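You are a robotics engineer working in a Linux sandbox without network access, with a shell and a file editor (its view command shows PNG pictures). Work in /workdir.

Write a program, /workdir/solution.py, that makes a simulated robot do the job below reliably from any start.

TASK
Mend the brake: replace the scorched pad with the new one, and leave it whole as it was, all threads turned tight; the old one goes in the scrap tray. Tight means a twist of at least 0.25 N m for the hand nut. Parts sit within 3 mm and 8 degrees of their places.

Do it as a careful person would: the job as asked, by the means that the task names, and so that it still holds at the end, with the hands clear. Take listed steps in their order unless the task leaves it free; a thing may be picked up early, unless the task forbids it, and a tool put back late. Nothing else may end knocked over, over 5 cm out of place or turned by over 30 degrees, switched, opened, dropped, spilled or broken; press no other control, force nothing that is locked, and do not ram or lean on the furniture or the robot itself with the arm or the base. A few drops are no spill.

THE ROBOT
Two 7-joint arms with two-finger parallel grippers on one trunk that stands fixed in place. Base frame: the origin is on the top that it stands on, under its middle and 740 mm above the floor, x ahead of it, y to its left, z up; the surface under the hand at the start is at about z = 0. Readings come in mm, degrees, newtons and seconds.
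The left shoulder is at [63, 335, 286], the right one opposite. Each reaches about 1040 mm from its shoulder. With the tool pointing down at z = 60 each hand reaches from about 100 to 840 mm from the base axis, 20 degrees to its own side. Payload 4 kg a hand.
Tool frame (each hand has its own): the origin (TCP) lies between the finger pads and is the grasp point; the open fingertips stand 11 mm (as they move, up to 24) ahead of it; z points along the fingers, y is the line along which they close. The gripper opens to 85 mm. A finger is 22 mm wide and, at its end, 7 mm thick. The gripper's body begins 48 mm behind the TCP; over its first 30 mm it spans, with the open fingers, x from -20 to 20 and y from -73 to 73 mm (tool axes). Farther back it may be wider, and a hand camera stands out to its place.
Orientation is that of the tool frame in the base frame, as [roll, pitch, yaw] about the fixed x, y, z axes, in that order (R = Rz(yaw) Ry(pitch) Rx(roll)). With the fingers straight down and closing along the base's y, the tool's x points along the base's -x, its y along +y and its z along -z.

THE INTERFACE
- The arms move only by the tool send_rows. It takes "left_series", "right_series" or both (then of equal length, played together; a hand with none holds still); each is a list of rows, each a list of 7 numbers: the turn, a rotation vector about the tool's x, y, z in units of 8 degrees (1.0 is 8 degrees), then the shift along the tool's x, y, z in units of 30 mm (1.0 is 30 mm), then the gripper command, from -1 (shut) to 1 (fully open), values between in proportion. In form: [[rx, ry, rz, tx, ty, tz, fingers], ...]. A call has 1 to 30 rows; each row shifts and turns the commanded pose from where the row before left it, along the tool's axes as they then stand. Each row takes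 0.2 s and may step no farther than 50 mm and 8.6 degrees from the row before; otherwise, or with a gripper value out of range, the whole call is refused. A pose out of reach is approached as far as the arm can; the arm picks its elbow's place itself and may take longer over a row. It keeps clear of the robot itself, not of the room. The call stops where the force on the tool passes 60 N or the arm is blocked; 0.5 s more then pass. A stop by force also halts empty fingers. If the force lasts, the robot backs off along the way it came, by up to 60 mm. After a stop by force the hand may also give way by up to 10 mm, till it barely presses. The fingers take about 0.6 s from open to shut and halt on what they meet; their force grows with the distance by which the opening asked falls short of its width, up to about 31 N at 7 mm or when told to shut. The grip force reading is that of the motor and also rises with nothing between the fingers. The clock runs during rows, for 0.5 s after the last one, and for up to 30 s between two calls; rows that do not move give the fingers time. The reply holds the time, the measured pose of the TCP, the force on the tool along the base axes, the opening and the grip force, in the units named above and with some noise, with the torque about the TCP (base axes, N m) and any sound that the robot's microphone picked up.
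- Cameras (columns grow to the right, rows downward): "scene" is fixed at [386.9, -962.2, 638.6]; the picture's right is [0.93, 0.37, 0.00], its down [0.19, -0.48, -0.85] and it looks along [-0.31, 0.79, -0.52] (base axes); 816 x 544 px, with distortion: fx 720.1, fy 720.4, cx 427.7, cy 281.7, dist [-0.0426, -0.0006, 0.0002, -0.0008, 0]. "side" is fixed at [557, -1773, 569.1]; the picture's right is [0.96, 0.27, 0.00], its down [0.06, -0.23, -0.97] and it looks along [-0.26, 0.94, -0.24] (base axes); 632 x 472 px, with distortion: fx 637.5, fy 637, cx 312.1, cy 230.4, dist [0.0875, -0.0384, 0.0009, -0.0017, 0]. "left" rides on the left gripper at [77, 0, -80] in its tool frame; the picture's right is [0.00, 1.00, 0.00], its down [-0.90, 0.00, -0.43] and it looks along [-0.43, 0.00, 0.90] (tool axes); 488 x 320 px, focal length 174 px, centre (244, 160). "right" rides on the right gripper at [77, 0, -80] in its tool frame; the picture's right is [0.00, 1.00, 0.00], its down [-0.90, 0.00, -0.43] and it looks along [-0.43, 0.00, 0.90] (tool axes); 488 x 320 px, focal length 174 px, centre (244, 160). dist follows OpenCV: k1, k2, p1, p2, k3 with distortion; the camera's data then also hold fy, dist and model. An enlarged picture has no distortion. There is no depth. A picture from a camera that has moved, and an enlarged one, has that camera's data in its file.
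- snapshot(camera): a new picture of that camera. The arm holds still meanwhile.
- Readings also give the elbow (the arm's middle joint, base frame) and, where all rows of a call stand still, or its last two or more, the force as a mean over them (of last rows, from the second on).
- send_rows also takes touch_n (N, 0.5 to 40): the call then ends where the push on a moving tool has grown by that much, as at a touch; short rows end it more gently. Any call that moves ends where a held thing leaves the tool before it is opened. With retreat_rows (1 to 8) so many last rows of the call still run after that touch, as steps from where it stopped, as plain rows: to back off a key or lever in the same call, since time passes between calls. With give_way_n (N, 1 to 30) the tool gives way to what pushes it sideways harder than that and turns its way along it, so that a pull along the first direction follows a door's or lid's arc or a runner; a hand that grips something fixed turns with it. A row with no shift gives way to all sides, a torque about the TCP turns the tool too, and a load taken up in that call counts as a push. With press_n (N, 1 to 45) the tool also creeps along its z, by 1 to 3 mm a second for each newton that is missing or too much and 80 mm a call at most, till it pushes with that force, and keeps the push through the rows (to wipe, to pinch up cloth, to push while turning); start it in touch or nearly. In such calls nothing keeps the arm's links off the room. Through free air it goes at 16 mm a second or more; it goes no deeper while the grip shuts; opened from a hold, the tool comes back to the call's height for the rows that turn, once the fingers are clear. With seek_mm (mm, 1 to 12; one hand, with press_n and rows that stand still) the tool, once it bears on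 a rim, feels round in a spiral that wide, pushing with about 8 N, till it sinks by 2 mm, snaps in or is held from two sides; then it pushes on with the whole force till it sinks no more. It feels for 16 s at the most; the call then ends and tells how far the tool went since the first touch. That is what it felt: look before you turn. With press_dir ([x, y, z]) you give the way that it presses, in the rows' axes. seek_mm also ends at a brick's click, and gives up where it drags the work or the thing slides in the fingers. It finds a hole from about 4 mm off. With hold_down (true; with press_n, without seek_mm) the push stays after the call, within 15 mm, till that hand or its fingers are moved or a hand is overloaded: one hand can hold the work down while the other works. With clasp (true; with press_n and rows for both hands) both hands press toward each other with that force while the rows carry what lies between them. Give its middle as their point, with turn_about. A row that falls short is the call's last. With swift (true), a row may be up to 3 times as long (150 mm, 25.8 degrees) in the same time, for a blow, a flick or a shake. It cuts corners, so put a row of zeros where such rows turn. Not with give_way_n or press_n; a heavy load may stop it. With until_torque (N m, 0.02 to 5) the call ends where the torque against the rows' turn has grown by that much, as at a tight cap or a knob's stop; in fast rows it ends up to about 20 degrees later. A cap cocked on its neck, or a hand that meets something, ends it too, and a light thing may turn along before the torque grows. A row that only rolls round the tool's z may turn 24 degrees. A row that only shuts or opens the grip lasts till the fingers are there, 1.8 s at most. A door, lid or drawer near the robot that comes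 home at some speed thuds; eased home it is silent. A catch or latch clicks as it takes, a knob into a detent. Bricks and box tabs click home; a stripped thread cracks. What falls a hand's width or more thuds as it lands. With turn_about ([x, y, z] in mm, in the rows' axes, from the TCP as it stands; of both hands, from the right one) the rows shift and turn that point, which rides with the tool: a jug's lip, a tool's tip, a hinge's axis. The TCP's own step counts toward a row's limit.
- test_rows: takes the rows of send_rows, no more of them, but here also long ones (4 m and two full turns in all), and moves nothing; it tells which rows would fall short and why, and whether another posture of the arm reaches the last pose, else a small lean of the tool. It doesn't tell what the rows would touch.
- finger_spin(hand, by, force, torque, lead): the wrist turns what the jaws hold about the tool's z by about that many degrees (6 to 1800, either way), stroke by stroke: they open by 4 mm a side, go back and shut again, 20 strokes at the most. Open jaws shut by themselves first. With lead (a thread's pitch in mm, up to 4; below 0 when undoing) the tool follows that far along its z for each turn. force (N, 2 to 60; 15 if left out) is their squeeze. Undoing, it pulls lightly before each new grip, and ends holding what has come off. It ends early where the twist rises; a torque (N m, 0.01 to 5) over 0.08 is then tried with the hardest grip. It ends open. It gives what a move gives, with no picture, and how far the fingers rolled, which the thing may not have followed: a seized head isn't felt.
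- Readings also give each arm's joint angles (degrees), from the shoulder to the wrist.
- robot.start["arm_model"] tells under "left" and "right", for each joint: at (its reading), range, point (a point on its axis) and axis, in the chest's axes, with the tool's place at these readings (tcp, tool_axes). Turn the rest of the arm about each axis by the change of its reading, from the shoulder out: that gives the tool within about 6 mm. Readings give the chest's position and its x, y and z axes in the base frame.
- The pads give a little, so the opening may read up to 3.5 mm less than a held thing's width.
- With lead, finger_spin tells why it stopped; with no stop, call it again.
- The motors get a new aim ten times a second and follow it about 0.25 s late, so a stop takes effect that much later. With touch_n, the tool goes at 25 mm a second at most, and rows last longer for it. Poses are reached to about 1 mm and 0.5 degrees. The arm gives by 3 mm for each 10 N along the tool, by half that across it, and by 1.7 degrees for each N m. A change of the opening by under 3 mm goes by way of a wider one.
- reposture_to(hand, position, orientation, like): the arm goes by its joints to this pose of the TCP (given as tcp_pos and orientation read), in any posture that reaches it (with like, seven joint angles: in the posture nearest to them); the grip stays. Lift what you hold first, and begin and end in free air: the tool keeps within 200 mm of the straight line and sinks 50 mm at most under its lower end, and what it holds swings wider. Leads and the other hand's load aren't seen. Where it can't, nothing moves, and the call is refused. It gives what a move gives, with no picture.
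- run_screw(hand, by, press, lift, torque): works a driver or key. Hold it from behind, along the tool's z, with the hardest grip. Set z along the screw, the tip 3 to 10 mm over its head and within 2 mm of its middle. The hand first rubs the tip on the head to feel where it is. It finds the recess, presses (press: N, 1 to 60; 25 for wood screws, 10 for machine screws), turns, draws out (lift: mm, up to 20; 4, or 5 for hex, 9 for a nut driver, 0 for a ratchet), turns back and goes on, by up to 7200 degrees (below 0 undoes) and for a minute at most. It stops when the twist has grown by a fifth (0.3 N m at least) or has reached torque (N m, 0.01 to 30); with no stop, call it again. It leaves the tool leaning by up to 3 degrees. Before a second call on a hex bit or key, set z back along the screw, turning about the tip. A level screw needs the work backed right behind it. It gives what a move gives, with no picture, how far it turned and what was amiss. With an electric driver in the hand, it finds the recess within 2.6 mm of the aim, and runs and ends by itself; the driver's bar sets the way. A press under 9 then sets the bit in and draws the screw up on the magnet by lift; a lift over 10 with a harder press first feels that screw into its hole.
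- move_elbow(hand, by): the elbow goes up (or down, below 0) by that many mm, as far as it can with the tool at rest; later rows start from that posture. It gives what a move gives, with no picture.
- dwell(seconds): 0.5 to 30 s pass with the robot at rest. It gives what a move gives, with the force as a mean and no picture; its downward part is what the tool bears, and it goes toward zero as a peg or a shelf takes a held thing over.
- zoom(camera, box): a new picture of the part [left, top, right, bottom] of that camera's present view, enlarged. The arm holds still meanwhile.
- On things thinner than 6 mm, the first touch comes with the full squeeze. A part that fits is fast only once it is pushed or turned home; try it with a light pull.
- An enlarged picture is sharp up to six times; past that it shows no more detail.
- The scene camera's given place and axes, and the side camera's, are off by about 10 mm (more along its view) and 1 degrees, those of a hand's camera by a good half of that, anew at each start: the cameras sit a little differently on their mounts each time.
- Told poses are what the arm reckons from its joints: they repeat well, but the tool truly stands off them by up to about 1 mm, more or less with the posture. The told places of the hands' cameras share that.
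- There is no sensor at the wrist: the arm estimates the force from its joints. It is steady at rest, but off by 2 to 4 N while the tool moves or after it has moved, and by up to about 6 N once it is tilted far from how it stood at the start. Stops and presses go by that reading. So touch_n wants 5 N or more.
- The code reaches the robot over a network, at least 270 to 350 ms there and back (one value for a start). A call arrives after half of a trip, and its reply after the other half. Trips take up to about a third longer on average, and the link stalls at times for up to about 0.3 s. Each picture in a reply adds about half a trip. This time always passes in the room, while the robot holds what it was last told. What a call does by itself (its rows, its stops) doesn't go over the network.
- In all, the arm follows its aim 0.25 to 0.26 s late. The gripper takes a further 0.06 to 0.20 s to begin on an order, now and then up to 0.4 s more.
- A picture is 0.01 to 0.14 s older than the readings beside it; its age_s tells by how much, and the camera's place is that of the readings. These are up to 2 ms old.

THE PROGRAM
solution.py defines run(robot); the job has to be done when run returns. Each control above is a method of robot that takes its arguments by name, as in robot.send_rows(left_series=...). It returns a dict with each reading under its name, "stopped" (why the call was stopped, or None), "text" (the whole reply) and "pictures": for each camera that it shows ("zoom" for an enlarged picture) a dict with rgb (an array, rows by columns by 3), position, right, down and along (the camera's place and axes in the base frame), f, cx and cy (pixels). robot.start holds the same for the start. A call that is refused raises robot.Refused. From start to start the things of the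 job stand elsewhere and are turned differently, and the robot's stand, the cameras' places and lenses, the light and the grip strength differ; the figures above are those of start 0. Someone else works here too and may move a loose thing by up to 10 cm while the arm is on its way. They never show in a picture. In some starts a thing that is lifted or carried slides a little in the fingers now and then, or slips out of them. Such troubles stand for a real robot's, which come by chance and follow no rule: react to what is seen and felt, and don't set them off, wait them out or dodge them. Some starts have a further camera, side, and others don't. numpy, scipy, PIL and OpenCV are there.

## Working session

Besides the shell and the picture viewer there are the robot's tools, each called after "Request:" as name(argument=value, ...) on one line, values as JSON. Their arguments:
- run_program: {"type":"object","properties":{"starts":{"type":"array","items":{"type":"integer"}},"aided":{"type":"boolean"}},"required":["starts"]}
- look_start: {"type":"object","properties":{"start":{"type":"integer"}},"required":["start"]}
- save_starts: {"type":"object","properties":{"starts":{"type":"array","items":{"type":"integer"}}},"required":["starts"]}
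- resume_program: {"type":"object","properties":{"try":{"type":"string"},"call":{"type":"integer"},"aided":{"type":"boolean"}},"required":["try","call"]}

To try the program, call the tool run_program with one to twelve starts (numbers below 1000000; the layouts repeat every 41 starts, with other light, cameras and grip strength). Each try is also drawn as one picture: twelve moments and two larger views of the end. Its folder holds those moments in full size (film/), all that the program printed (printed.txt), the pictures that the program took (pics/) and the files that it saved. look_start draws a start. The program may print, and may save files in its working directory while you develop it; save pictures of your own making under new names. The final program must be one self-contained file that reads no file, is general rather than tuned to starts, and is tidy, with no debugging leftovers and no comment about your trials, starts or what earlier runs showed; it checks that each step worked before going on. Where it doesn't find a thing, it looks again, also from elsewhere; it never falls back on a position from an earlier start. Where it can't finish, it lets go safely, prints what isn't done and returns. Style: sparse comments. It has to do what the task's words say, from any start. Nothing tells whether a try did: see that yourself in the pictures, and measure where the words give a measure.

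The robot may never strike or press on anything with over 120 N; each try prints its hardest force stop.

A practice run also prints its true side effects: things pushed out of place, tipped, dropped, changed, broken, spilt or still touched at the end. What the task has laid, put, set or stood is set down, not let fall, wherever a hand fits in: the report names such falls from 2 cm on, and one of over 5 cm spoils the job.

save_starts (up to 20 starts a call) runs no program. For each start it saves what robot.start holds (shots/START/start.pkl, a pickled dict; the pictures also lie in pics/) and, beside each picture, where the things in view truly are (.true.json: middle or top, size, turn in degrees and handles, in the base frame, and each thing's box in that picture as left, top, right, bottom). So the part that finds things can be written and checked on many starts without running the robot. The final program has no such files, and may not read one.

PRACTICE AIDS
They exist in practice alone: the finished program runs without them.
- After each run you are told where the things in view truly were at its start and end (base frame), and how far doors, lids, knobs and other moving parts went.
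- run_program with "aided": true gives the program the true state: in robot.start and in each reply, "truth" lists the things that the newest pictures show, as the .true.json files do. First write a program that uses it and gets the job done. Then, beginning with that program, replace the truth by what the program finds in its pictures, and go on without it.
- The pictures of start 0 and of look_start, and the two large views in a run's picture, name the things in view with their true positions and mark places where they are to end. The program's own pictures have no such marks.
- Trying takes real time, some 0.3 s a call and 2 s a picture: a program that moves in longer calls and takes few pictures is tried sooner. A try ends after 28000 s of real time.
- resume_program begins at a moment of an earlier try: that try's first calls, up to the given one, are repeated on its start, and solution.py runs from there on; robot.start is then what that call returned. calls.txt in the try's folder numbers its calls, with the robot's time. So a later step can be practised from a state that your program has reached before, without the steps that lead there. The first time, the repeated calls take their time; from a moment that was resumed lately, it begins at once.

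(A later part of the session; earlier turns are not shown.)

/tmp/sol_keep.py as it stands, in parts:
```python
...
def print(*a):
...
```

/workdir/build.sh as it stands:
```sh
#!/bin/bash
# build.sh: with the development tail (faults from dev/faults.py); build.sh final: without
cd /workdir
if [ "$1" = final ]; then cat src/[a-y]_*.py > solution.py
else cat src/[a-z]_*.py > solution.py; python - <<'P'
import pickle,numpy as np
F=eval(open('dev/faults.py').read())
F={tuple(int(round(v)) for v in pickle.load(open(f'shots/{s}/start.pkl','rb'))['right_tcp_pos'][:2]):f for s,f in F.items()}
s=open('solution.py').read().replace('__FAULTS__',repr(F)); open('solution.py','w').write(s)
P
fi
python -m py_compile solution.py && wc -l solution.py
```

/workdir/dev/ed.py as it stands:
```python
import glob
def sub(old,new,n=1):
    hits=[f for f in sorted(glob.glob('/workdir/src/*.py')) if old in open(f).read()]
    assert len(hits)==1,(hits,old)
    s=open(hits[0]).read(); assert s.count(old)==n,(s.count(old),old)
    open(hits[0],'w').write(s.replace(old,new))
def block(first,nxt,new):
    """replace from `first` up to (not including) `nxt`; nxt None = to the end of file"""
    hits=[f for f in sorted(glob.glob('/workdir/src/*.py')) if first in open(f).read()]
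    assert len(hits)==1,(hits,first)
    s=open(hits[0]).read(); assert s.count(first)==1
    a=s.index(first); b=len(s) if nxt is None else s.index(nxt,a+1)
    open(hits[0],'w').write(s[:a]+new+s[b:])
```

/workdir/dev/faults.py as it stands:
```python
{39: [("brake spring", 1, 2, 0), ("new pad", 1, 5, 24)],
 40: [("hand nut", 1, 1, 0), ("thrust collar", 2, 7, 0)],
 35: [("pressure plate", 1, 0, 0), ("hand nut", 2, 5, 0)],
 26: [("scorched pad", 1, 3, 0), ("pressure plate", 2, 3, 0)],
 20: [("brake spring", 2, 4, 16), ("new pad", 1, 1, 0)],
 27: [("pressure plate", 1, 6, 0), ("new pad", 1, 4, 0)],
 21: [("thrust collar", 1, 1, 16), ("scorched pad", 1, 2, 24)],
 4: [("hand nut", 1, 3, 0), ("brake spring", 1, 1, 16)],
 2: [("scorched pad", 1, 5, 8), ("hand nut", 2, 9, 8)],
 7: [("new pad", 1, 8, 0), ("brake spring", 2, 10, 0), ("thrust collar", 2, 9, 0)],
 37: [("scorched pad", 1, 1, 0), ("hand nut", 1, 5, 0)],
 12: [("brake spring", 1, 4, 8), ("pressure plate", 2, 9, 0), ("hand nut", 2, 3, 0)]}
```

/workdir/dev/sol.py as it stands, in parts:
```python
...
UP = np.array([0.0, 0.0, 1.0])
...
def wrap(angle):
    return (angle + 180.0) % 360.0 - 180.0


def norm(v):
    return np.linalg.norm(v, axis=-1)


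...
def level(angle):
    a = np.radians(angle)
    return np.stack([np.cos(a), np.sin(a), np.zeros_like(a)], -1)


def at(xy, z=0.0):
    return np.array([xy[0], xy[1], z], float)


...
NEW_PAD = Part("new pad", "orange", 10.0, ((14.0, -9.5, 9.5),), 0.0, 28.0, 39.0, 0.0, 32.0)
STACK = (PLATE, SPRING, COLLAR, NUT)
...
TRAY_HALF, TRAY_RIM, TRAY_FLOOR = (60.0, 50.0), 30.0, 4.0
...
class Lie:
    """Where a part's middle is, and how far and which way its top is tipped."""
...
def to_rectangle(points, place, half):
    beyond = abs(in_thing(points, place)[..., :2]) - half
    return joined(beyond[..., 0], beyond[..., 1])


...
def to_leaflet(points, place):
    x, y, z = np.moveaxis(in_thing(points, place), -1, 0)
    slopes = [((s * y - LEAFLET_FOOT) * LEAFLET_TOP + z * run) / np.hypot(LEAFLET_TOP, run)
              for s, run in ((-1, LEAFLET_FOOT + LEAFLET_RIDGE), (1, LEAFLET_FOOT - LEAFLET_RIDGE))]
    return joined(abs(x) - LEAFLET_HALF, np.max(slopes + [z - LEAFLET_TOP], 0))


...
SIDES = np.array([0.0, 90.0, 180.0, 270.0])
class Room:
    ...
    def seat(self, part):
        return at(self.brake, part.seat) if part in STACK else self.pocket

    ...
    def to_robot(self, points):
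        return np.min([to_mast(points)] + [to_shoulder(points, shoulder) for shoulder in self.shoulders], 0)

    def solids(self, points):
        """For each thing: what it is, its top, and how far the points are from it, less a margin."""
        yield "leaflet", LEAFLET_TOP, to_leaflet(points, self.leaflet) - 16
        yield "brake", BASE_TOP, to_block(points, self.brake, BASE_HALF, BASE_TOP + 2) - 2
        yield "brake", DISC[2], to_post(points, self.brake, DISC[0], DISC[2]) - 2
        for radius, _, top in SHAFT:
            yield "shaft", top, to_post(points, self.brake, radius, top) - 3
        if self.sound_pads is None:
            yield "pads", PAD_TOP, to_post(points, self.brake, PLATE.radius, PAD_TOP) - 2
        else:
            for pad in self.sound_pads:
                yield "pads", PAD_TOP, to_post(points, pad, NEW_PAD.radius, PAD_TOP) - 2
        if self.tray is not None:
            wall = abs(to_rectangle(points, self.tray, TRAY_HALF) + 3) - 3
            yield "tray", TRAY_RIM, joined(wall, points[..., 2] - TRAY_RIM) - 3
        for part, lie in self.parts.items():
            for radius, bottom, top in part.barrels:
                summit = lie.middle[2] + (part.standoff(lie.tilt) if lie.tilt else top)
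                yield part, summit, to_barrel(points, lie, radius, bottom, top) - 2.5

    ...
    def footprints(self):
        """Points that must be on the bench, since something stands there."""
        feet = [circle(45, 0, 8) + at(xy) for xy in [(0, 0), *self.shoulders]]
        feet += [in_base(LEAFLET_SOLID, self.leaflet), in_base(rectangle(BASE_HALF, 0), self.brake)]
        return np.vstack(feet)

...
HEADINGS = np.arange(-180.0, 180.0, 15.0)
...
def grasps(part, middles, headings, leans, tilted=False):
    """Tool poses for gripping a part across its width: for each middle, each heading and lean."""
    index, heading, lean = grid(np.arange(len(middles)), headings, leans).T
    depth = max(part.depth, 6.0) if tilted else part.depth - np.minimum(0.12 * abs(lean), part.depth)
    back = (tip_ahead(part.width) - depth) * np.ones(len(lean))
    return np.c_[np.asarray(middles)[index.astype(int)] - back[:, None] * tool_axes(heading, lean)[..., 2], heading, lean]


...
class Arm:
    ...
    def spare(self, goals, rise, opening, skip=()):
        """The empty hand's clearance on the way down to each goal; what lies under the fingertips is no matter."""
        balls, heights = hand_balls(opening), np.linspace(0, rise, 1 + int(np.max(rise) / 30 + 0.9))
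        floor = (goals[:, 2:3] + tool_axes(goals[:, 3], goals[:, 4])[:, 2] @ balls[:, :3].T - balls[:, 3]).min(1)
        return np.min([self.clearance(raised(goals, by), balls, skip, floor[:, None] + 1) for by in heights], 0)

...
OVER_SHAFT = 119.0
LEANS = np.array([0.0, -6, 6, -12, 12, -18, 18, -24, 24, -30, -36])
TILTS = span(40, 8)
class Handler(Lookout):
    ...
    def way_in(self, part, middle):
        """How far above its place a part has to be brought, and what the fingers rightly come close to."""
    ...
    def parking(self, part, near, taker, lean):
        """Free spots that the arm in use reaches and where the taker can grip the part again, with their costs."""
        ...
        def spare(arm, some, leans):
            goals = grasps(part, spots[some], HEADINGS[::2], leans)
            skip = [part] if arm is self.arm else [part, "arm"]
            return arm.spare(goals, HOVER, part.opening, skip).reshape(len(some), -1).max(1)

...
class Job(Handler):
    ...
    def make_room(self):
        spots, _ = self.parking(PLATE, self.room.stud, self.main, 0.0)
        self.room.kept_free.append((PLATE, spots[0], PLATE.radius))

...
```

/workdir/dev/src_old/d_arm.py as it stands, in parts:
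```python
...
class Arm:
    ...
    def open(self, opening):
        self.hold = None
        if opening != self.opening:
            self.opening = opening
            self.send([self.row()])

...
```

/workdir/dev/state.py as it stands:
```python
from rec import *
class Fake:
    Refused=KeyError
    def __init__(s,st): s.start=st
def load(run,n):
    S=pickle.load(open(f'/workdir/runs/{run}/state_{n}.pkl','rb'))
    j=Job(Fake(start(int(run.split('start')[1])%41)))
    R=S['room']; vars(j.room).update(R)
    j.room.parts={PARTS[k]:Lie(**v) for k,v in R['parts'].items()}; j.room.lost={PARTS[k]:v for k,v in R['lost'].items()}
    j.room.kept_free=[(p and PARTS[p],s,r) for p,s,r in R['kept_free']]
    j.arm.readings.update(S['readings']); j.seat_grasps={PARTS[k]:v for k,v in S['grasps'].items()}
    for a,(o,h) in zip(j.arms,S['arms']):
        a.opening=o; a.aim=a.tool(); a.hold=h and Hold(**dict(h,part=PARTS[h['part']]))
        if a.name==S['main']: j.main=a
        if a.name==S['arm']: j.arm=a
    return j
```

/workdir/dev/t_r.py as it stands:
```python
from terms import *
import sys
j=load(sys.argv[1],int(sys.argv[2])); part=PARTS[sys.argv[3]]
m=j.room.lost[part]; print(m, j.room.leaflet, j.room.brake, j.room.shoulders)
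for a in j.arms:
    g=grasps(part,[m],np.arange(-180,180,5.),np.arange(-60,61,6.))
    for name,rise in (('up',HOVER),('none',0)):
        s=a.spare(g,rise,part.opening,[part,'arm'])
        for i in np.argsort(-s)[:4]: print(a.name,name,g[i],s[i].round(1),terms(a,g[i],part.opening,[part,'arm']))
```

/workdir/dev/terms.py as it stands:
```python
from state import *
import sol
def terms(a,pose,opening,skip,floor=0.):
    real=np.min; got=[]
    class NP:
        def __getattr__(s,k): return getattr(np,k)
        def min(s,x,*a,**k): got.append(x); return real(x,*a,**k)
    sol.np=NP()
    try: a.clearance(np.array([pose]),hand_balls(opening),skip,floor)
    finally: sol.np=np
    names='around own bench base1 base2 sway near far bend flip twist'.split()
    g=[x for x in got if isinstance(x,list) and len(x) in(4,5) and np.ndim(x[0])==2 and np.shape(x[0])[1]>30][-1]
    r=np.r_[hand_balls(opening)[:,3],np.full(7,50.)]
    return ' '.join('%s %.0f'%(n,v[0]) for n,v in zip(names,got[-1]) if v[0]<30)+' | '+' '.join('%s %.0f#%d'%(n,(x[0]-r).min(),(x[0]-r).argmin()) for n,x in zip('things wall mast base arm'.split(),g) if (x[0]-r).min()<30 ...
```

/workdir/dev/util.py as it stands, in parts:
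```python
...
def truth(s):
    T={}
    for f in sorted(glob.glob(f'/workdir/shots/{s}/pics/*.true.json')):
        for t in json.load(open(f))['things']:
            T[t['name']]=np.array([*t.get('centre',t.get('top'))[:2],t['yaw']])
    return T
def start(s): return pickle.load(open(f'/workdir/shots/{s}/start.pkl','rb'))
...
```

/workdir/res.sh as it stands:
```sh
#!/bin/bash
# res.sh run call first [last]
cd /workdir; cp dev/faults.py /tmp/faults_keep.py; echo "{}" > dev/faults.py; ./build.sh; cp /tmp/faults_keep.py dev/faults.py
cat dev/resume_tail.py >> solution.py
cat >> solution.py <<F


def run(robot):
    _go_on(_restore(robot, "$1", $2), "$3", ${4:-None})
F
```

```bash
cd /workdir/dev && cat > lay.py <<'E'
from terms import *
def layout(s):
    j=Job(Fake(start(s))); T=truth(s); r=j.room
    leaf=T['leaflet'].copy(); b=T['pressure plate'].copy()
    b[2]+=90*np.round(wrap(leaf[2]-b[2])/90); r.brake=b; r.leaflet=leaf; r.tray=T['scrap tray']
    fp=r.footprints(); known=((fp-r.stud)@level(b[2]+SIDES).T).max(0)
    r.reach=np.maximum([540,350,540,230.],known)
    r.parts={p:Lie(r.seat(p)) for p in STACK}; r.parts[NEW_PAD]=Lie(at(T['new pad'],10))
    j.main=j.arm=max(j.arms,key=lambda a:norm(at(a.shoulder)-r.stud))
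    for a in j.arms: a.to_arm=lambda p:np.full(p.shape[:-1],500.)
    return j
def park(j):
    j.make_room(); out={}
    for p in STACK[::-1]:
        del j.room.parts[p]
        out[p]=j.parking(p,j.room.stud,j.main,0.)[0][0]; j.room.parts[p]=Lie(out[p])
    return out
def best(j,part,m,leans=LEANS,heads=HEADINGS):
    rise,skip=j.way_in(part,m); g=grasps(part,[m],heads,leans)
    return max(a.spare(g,rise,part.opening,[*skip,'arm']).max() for a in j.arms)
E
cat > t_reach.py <<'E'
from lay import *
import sys
rng=np.random.default_rng(0); tot={}
for s in range(int(sys.argv[1]),41,2):
    try: j=layout(s)
    except KeyError as e: print(s,'missing',e); continue
    P=park(j); P[NEW_PAD]=j.room.parts[NEW_PAD].middle; line=''
    for part,m in P.items():
        ms=m+rng.uniform(55,100,(40,1))*level(np.arange(40)*9.)
        low=ms*[1,1,0]+3*UP
        gap=np.min([j.room.gap(low,[part,'leaflet']),to_leaflet(low,j.room.leaflet),j.room.to_robot(low+37*UP),to_rectangle(low,j.room.tray,TRAY_HALF)],0)-part.radius
        ms=ms[gap>4]; b=np.array([best(j,part,x) for x in ms])
        line+=' %s %s %d/%d/%d'%(part.name.split()[1],m[:2].round(),(b<=0).sum(),(b<=-8).sum(),len(b))
        t=tot.setdefault(part.name,[]); t+=[(s,*x,v) for x,v in zip(ms,b)]
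    print(s,line,flush=True)
pickle.dump(tot,open('/tmp/reach%s.pkl'%sys.argv[1],'wb'))
for k,v in tot.items(): v=np.array(v)[:,-1]; print(k,len(v),(v<=0).mean().round(3),(v<=-8).mean().round(3))
E
python -c "import util"; (OMP_NUM_THREADS=1 python t_reach.py 0 > d0.txt 2>&1 &) ; time OMP_NUM_THREADS=1 python t_reach.py 1 > d1.txt 2>&1; sleep 10; cat d0.txt d1.txt
```

```text
0  nut [ -24. -107.] 0/0/14 collar [ 276. -177.] 0/0/4 spring [ 226. -117.] 0/0/5 plate [ -64. -247.] 0/0/19 pad [ 150. -355.] 0/0/19
2  nut [290.  50.] 0/0/9 collar [290. -30.] 0/0/12 spring [290. 130.] 0/0/21 plate [170. 230.] 0/0/15 pad [183. -79.] 0/0/23
4  nut [ 382. -283.] 0/0/15 collar [ -38. -153.] 0/0/28 spring [ 162. -153.] 0/0/5 plate [  62. -193.] 0/0/4 pad [ 368. -346.] 0/0/17
6  nut [ -28. -163.] 0/0/22 collar [ 352. -323.] 0/0/14 spring [  -8. -103.] 0/0/14 plate [  82. -163.] 0/0/1 pad [ 275. -480.] 0/0/37
8  nut [290.  50.] 0/0/8 collar [290. -30.] 0/0/23 spring [290. 130.] 0/0/16 plate [170. 230.] 0/0/16 pad [   3. -109.] 0/0/19
10  nut [ 200. -290.] 0/0/18 collar [290.   0.] 0/0/17 spring [   0. -210.] 0/0/23 plate [180.  30.] 0/0/13 pad [  30. -153.] 0/0/17
12  nut [290. 150.] 0/0/21 collar [160.  10.] 0/0/12 spring [ 10. 150.] 0/0/24 plate [210. 330.] 0/0/14 pad [227.  22.] 0/0/22
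14  nut [152. -63.] 0/0/15 collar [ -28. -163.] 0/0/29 spring [182.   7.] 1/0/28 plate [  82. -163.] 0/0/4 pad [ 392. -369.] 0/0/30
16  nut [290. 150.] 0/0/25 collar [190.  10.] 0/0/17 spring [ 10. 150.] 0/0/24 plate [210. 330.] 0/0/18 pad [118.  23.] 0/0/10
18  nut [ 192. -113.] 0/0/21 collar [ 382. -263.] 0/0/8 spring [ 302. -193.] 0/0/8 plate [  82. -153.] 0/0/11 pad [ 229. -540.] 0/0/40
20 missing 'leaflet'
22  nut [ 312. -183.] 0/0/13 collar [ 252. -123.] 0/0/15 spring [ 182. -103.] 0/0/15 plate [  82. -153.] 0/0/12 pad [ 247. -542.] 0/0/40
24  nut [ 301. -262.] 0/0/14 collar [  61. -102.] 0/0/5 spring [ 191. -352.] 0/0/7 plate [ -49. -152.] 0/0/17 pad [ 244. -306.] 0/0/10
26 missing 'leaflet'
28  nut [302. 183.] 0/0/6 collar [232. 113.] 0/0/4 spring [382. 293.] 0/0/23 plate [172.   3.] 0/0/13 pad [  2. 123.] 0/0/27
30  nut [127. -97.] 0/0/13 collar [ 347. -307.] 0/0/9 spring [ 247. -357.] 0/0/17 plate [  17. -147.] 0/0/13 pad [ 290. -324.] 0/0/14
32  nut [ 241. -112.] 0/0/24 collar [ 201. -352.] 0/0/14 spring [  61. -102.] 0/0/6 plate [ -39. -142.] 0/0/15 pad [ 262. -450.] 0/0/30
34  nut [ 192. -113.] 0/0/11 collar [142. -53.] 0/0/14 spring [ -28. -163.] 0/0/29 plate [  82. -153.] 0/0/2 pad [ 243. -441.] 0/0/27
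36  nut [ 302. -183.] 0/0/7 collar [ 192. -113.] 0/0/17 spring [ 352. -233.] 0/0/5 plate [  82. -153.] 0/0/13 pad [ 427. -533.] 0/0/40
1  nut [ 362. -243.] 0/0/9 collar [ -28. -163.] 0/0/29 spring [ 182. -133.] 0/0/7 plate [  82. -163.] 0/0/4 pad [ 446. -549.] 0/0/40
3 missing 'leaflet'
5  nut [ 142. -183.] 0/0/3 collar [ 352. -323.] 0/0/14 spring [ -18. -103.] 0/0/17 plate [  32. -193.] 0/0/6 pad [ 270. -402.] 0/0/20
7  nut [352. 223.] 0/0/3 collar [412. 273.] 0/0/17 spring [282. 173.] 0/0/5 plate [-18. 163.] 0/0/18 pad [363. 327.] 0/0/22
9  nut [ 322. -193.] 0/0/10 collar [ 382. -263.] 0/0/24 spring [ 192. -113.] 0/0/10 plate [  82. -153.] 0/0/10 pad [ 316. -453.] 0/0/35
11  nut [127. -98.] 0/0/10 collar [197. -78.] 0/0/9 spring [ 247. -138.] 0/0/4 plate [  17. -148.] 0/0/14 pad [ 176. -457.] 0/0/35
13  nut [ 192. -113.] 0/0/15 collar [ 382. -293.] 0/0/24 spring [ 302. -193.] 0/0/10 plate [  82. -153.] 0/0/13 pad [ 256. -526.] 0/0/40
15  nut [ 241. -312.] 0/0/16 collar [ 301. -252.] 0/0/19 spring [ 231. -112.] 0/0/12 plate [ -39. -142.] 0/0/14 pad [ 275. -437.] 0/0/30
17 missing 'leaflet'
19  nut [290. -40.] 0/0/7 collar [300.  40.] 0/0/5 spring [  10. -130.] 0/0/20 plate [230. 130.] 0/0/23 pad [  46. -190.] 0/0/21
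21  nut [ 201. -211.] 0/0/17 collar [ -39. -231.] 0/0/25 spring [ 201. -341.] 0/0/23 plate [ 441. -211.] 0/0/18 pad [ 174. -279.] 0/0/13
23  nut [ 192. -113.] 0/0/15 collar [ 262. -143.] 0/0/3 spring [ 312. -203.] 0/0/6 plate [  82. -153.] 0/0/11 pad [ 291. -422.] 0/0/29
25  nut [ 382. -263.] 0/0/18 collar [ 192. -113.] 0/0/9 spring [ 272. -163.] 0/0/6 plate [  82. -153.] 0/0/12 pad [ 329. -215.] 0/0/7
27  nut [186. -57.] 0/0/19 collar [ -24. -107.] 0/0/14 spring [ -34. -227.] 0/0/23 plate [ 276. -267.] 0/0/2 pad [ 215. -124.] 0/0/12
29  nut [ 392. -283.] 0/0/22 collar [ 332. -223.] 0/0/6 spring [ -38. -153.] 0/0/29 plate [  72. -163.] 0/0/8 pad [ 238. -445.] 0/0/32
31  nut [ 272. -143.] 0/0/5 collar [ 192. -113.] 0/0/15 spring [ 332. -213.] 0/0/8 plate [  82. -153.] 0/0/13 pad [ 349. -559.] 0/0/40
33  nut [ 302. -183.] 0/0/5 collar [ 192. -113.] 0/0/21 spring [ 362. -253.] 0/0/5 plate [  82. -153.] 0/0/13 pad [ 364. -576.] 0/0/40
35  nut [202. 113.] 0/0/7 collar [282. -37.] 0/0/23 spring [342. 323.] 0/0/15 plate [172.   3.] 0/0/6 pad [ 61. 243.] 0/0/12
37  nut [ 192. -113.] 0/0/12 collar [ 292. -183.] 0/0/9 spring [152. -53.] 0/0/18 plate [  82. -153.] 0/0/13 pad [ 197. -452.] 0/0/33
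39 missing 'leaflet'
hand nut 193 0.0 0.0
thrust collar 266 0.0 0.0
brake spring 218 0.0 0.0
pressure plate 198 0.0 0.0
new pad 461 0.0 0.0
real	2m22.963s
user	2m19.267s
sys	0m1.775s
```

```bash
cd /workdir/dev && tail -7 d0.txt; python - <<'E'
from ed import *
sub("to_leaflet(points, self.leaflet) - 16","to_leaflet(points, self.leaflet) - 6 - 0.045 * np.minimum(points[..., 2], 250)")
E
sed -i 's/np.arange(-180,180,5.),np.arange(-60,61,6.)/HEADINGS,LEANS/' t_r.py; python t_r.py 029_start40 222 "thrust collar" | head -5
```

```text
38  nut [ 312. -183.] 0/0/8 collar [ 252. -123.] 0/0/24 spring [ 372. -243.] 0/0/16 plate [  82. -153.] 0/0/18 pad [ 450. -406.] 0/0/30
40  nut [ 241. -312.] 0/0/18 collar [  61. -102.] 0/0/5 spring [ 191. -362.] 0/0/15 plate [ -49. -152.] 0/0/17 pad [ 339. -259.] 1/0/34
hand nut 282 0.0 0.0
thrust collar 271 0.0 0.0
brake spring 301 0.003 0.0
pressure plate 235 0.0 0.0
new pad 486 0.002 0.0
[96.  -9.3  5. ] [241.6  41.8 -45. ] [ 141.1 -211.3  -45.5] [array([ 59.9, 330. , 285.9]), array([  59.9, -330. ,  285.9])]
left up [ 102.5   -7.6   25.7 -165.    18. ] -0.1 around -0 | things -0#11 mast 4#31
left up [ 100.4   -9.3   25.6 -180.    12. ] -0.4 around -0 | things 5#25 mast -0#8
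left up [ 100.3   -8.2   25.6 -165.    12. ] -0.4 around -0 | things 11#11 mast -0#8
left up [100.3 -10.4  25.6 165.   12. ] -0.4 around -0 | things 1#25 mast -0#8
```

```bash
cd /workdir/dev && python - <<'E'
from ed import *
sub("LEANS = np.array([0.0, -6, 6, -12, 12, -18, 18, -24, 24, -30, -36])","LEANS = sorted(np.arange(-36.0, 25, 3), key=abs)")
E
python t_r.py 029_start40 222 "thrust collar" | head -3; cd ..; ./res.sh 029_start40 222 "put in the thrust collar" '"put in the thrust collar"'; head -3 runs/029_start40/calls.txt; grep -n "^ *22[0-3] " runs/029_start40/calls.txt
```

```text
[96.  -9.3  5. ] [241.6  41.8 -45. ] [ 141.1 -211.3  -45.5] [array([ 59.9, 330. , 285.9]), array([  59.9, -330. ,  285.9])]
left up [ 101.4   -7.9   25.6 -165.    15. ] 2.7 around 3 | things 5#11 mast 3#8
left up [ 101.6   -9.3   25.6 -180.    15. ] 2.1 around 2 | things 2#25 mast 3#8
2094 solution.py
1 1.0 s test_rows
2 4.3 s send_rows
3 4.7 s zoom
220:220 455.2 s test_rows
221:221 458.8 s send_rows
222:222 459.1 s zoom
223:223 461.8 s test_rows
```

Request:
resume_program(try="029_start40", call=222, aided=true)

```text
start 40: the program ran to its end; ended at 567 s after 56 calls; force stops 0; side effects: none; picture: runs/030_start40/film.png
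truly, at the start (base frame, mm): new pad middle [339.0, -259.0, 10.0], turned 133.0 degrees; pad middle [172.0, -243.0, 32.0], turned -45.0 degrees; pad middle [184.0, -201.0, 32.0], turned -45.0 degrees; pad middle [110.0, -181.0, 32.0], turned -45.0 degrees; pad middle [99.0, -224.0, 32.0], turned -45.0 degrees; pressure plate middle [141.0, -212.0, 52.0], turned -45.0 degrees; brake spring middle [141.0, -212.0, 73.0], turned -45.0 degrees; thrust collar middle [141.0, -212.0, 88.0], turned -45.0 degrees; hand nut middle [141.0, -212.0, 102.0], turned -45.0 degrees; scorched pad middle [130.0, -255.0, 32.0], turned -45.0 degrees; scrap tray top [264.0, -490.0, 4.0], turned 47.0 degrees; scrap tray middle [264.0, -490.0, 15.0], turned 47.0 degrees; leaflet middle [240.0, 41.0, 133.0], turned -45.0 degrees
truly, at the end (base frame, mm): new pad middle [130.0, -255.0, 32.0], turned -170.0 degrees; pad middle [172.0, -244.0, 32.0], turned -45.0 degrees; pad middle [184.0, -201.0, 32.0], turned -45.0 degrees; pad middle [110.0, -181.0, 32.0], turned -45.0 degrees; pad middle [99.0, -223.0, 32.0], turned -45.0 degrees; pressure plate middle [141.0, -212.0, 53.0], turned -60.0 degrees; brake spring middle [142.0, -213.0, 73.0], turned -14.0 degrees; thrust collar middle [141.0, -212.0, 88.0], turned 92.0 degrees; hand nut middle [235.0, -319.0, 9.0], turned -141.0 degrees; scorched pad middle [273.0, -504.0, 14.0], turned -30.0 degrees; scrap tray top [264.0, -490.0, 4.0], turned 47.0 degrees; leaflet middle [240.0, 41.0, 133.0], turned -45.0 degrees; scrap tray middle [264.0, -490.0, 15.0], turned 47.0 degrees
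[240] Setback: the thrust collar slipped out of the fingers.
```

```bash
cd /workdir && dev/L 030_start40 222 278 190
```

```text
[222 0] STEP put_in thrust collar
[224 466] send l 13 [136.4, -9.5, 296.9] [-179.9 0.3 30.1] F [0.9, -0.8, 0.0] w 54.00 EL 146 57 187 
[225 466] vote 1 [array([96., -6.]), array([-288., -156.])]
[227 470] send l 11 [15.8, -86.7, 187.7] [179.8 0.1 -30.2] F [0.2, -0.2, 0.5] w 54.00 
[230 476] send l 19 [15.9, 73.4, 188.0] [180. 0. 29.9] F [-0.1, 0.5, -0.6] w 54.00 EL 151 46 69 
[231 476] tumbled thrust collar 5956 -> 10 [96.3 -8.7 5.9] tilt 0/0 [96.3 -8.8 5.9] tilt 0/0 met 0.69 1.00 0.80 1.00 0.69 1.00 0.80 1.00 true ([95.0, -9.0, 5.0], 0, 104.0)
[233 486] send l 30 [101.7, -7.9, 188.3] [-180. -14.1 -149.9] F [-0.1, 0.1, 0.2] w 54.00 EL 136 42 193 
[234 488] send l 6 [100.7, -7.9, 62.3] [ 179.9 -15.4 -165.1] F [-0.2, 0.3, 0.7] w 54.00 
[235 488] shifted thrust collar [96.3 -8.7 5. ] 12.00 -> None met 0.19 0.43 true ([95.0, -9.0, 5.0], 0, 104.0)
[236 490] send l 1 [101.1, -8.3, 62.8] [-179.9 -15.3 -165. ] F [0.3, 0.3, 0.3] w 54.00 
[237 493] send l 10 {'touch_n': 8.0} [101.4, -7.7, 24.6] [-180. -15.4 -165. ] F [0.2, -0.5, 0.9] w 54.00 
[237 493] felt 25.64 -1.04 None None
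[238 495] send l 1 [101.6, -7.8, 24.8] [-179.9 -15.3 -165.1] F [0.2, -0.4, 1.0] w 40.00 
[238 495] HOLD left thrust collar [-0. 0. 20.5] 15.00 40.00
[239 497] send l 8 {'touch_n': 22} [101.3, -7.3, 53.3] [-179.8 -15.3 -165. ] F [1.2, -0.1, 0.3] w 0.00 ['stopped in row 8 (left hand): the held thing left the tool; 
[239 497] DROP thrust collar [96.1 -8.8 33.5]
[240 499] send l 1 [101.3, -7.4, 53.4] [-179.8 -15.3 -165. ] F [0.8, 0.0, 0.5] w 54.40 
[240 499] PRINT Setback: the thrust collar slipped out of the fingers.
[242 502] send l 10 [175.8, -89.5, 300.1] [ 179.9 0. -149.9] F [0.1, 0.4, 0.4] w 54.40 
[243 502] vote 1 [array([96., -6.])]
[245 509] send l 23 [56.6, 73.9, 189.8] [-179.9 0.2 -0.1] F [0.1, 0.1, 0.5] w 54.40 EL 150 35 104 
[248 513] send l 9 [216.8, -86.5, 189.6] [-179.7 -0.1 59.9] F [0.2, 0.2, -0.7] w 54.40 
[249 513] tumbled thrust collar 5956 -> 10 [95.3 -7.2 8. ] tilt 0/0 [95.3 -7.3 8. ] tilt 0/0 met 0.82 1.00 0.73 1.00 0.82 1.00 0.73 1.00 true ([94.0, -8.0, 5.0], 0, 104.0)
[251 523] send l 30 [100.8, -5.4, 157.8] [ 179.9 -15. -165.2] F [1.1, 0.7, -0.4] w 54.40 EL 116 -16 195 
[252 524] send l 3 [100.3, -6.0, 63.6] [ 179.8 -15.1 -165.1] F [1.2, -0.1, 0.2] w 54.40 EL 87 8 173 
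[253 524] shifted thrust collar [95.3 -7.2 5. ] 12.00 -> None met 0.19 0.44 true ([94.0, -8.0, 5.0], 0, 104.0)
[254 526] send l 1 [100.6, -5.5, 63.5] [ 180. -15. -165.1] F [1.0, -0.3, 0.0] w 54.40 EL 86 9 173 
[255 529] send l 10 {'touch_n': 8.0} [101.3, -5.9, 25.3] [ 179.9 -15. -165.1] F [1.2, -0.7, -0.2] w 54.40 EL 69 26 164 
[255 529] felt 25.64 -0.34 None None
[256 530] send l 1 [101.3, -6.0, 25.3] [ 179.9 -15. -165.1] F [0.8, -0.4, 0.1] w 40.00 EL 69 26 164 
[256 530] HOLD left thrust collar [ 0.6 0. 21.2] 15.00 40.00
[257 533] send l 8 {'touch_n': 22} [100.9, -6.0, 63.3] [ 180. -15. -165.1] F [0.6, -0.4, -1.0] w 40.00 EL 86 8 173 
[258 536] move l 0 {'by': 300} [100.9, -5.5, 63.6] [ 179.9 -15. -165.1] F [0.9, 0.4, -0.8] w 40.00 EL 86 59 173 ['left hand out of reach, approached as far as the arm can: row 1']
[260 539] send l 10 [37.1, -122.6, 63.0] [-180. -15. 164.8] F [-0.3, 0.4, -0.2] w 40.00 
[261 542] send l 13 {'touch_n': 7} [36.5, -122.6, 25.2] [179.9 -15. 164.8] F [0.5, 0.9, 0.9] w 40.00 ["stopped in row 12 (left hand): touch
[261 542] felt 11.30 13.90 thrust collar [ 30.6 -121. 4.9]
[262 543] send l 1 [36.5, -122.6, 25.2] [179.9 -15. 164.8] F [0.3, 0.4, 0.1] w 54.00 
[263 545] send l 3 [36.8, -122.9, 63.0] [-180. -14.9 164.8] F [-0.2, 1.1, -1.0] w 54.00 
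[264 545] shifted thrust collar [ 30.6 -121. 5. ] 20 -> [ 30.1 -120.5 5. ] tilt 0/0 met 0.72 1.00 true ([30.0, -121.0, 5.0], 0, 74.0)
[265 547] move l 0 {'by': 300} [36.8, -122.6, 63.1] [179.9 -15. 164.8] F [0.7, 0.9, -0.8] w 54.00 ['left hand out of reach, approached as far as the arm can: row 1']
[267 549] send l 4 [30.4, -119.7, 62.7] [-180. 0.1 150. ] F [0.1, 0.2, -1.3] w 54.00 
[268 549] shifted thrust collar [ 30.1 -120.5 5. ] 12.00 -> [ 29.8 -120.5 5. ] tilt 0/0 met 0.71 1.00 true ([30.0, -121.0, 5.0], 0, 74.0)
[269 550] send l 1 [30.5, -119.8, 62.6] [180. 0.1 150.1] F [0.3, 0.7, -1.6] w 54.00 
[270 553] send l 10 {'touch_n': 8.0} [29.7, -121.1, 24.4] [180. 0.1 150.1] F [1.7, -1.5, 1.0] w 54.00 
[270 553] felt 24.57 -0.17 None None
[271 555] send l 1 [29.8, -120.7, 24.5] [179.9 0.1 150.1] F [1.4, -1.3, 0.9] w 38.00 
[271 555] HOLD left thrust collar [ 0.1 0. 19.5] 0.00 38.00
[272 558] send l 8 {'touch_n': 22} [30.0, -120.2, 62.0] [179.9 0.1 150.1] F [0.2, -0.4, -1.0] w 38.00 
[274 560] send l 7 [140.6, -211.5, 143.4] [-180. -0.1 165. ] F [-0.1, 0.6, -0.5] w 38.00 
[275 564] send l 11 {'touch_n': 9} [141.1, -211.6, 107.5] [-179.9 0.1 165. ] F [0.2, 0.0, 1.1] w 38.00 ["stopped in row 11 (left hand): touch
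[275 564] felt 101.50 6.00 thrust collar [ 141. -211.6 88. ]
[276 565] send l 1 [141.1, -211.6, 107.4] [-179.9 0.1 165. ] F [0.0, -0.2, 0.4] w 54.40 
[277 566] send l 3 [141.3, -211.0, 143.6] [-179.9 0.1 165. ] F [0.2, 0.0, -0.3] w 54.40 
[278 566] shifted thrust collar [ 141.1 -211.3 88. ] 12.00 -> [ 141.5 -211.6 88. ] tilt 0/0 met 0.65 0.99 true ([141.0, -212.0, 88.0], 0, 92.0)
```

```bash
cd /workdir && cp dev/faults.py dev/faults_b.py && echo "{}" > dev/faults.py && ./build.sh
```

```text
2094 solution.py
```

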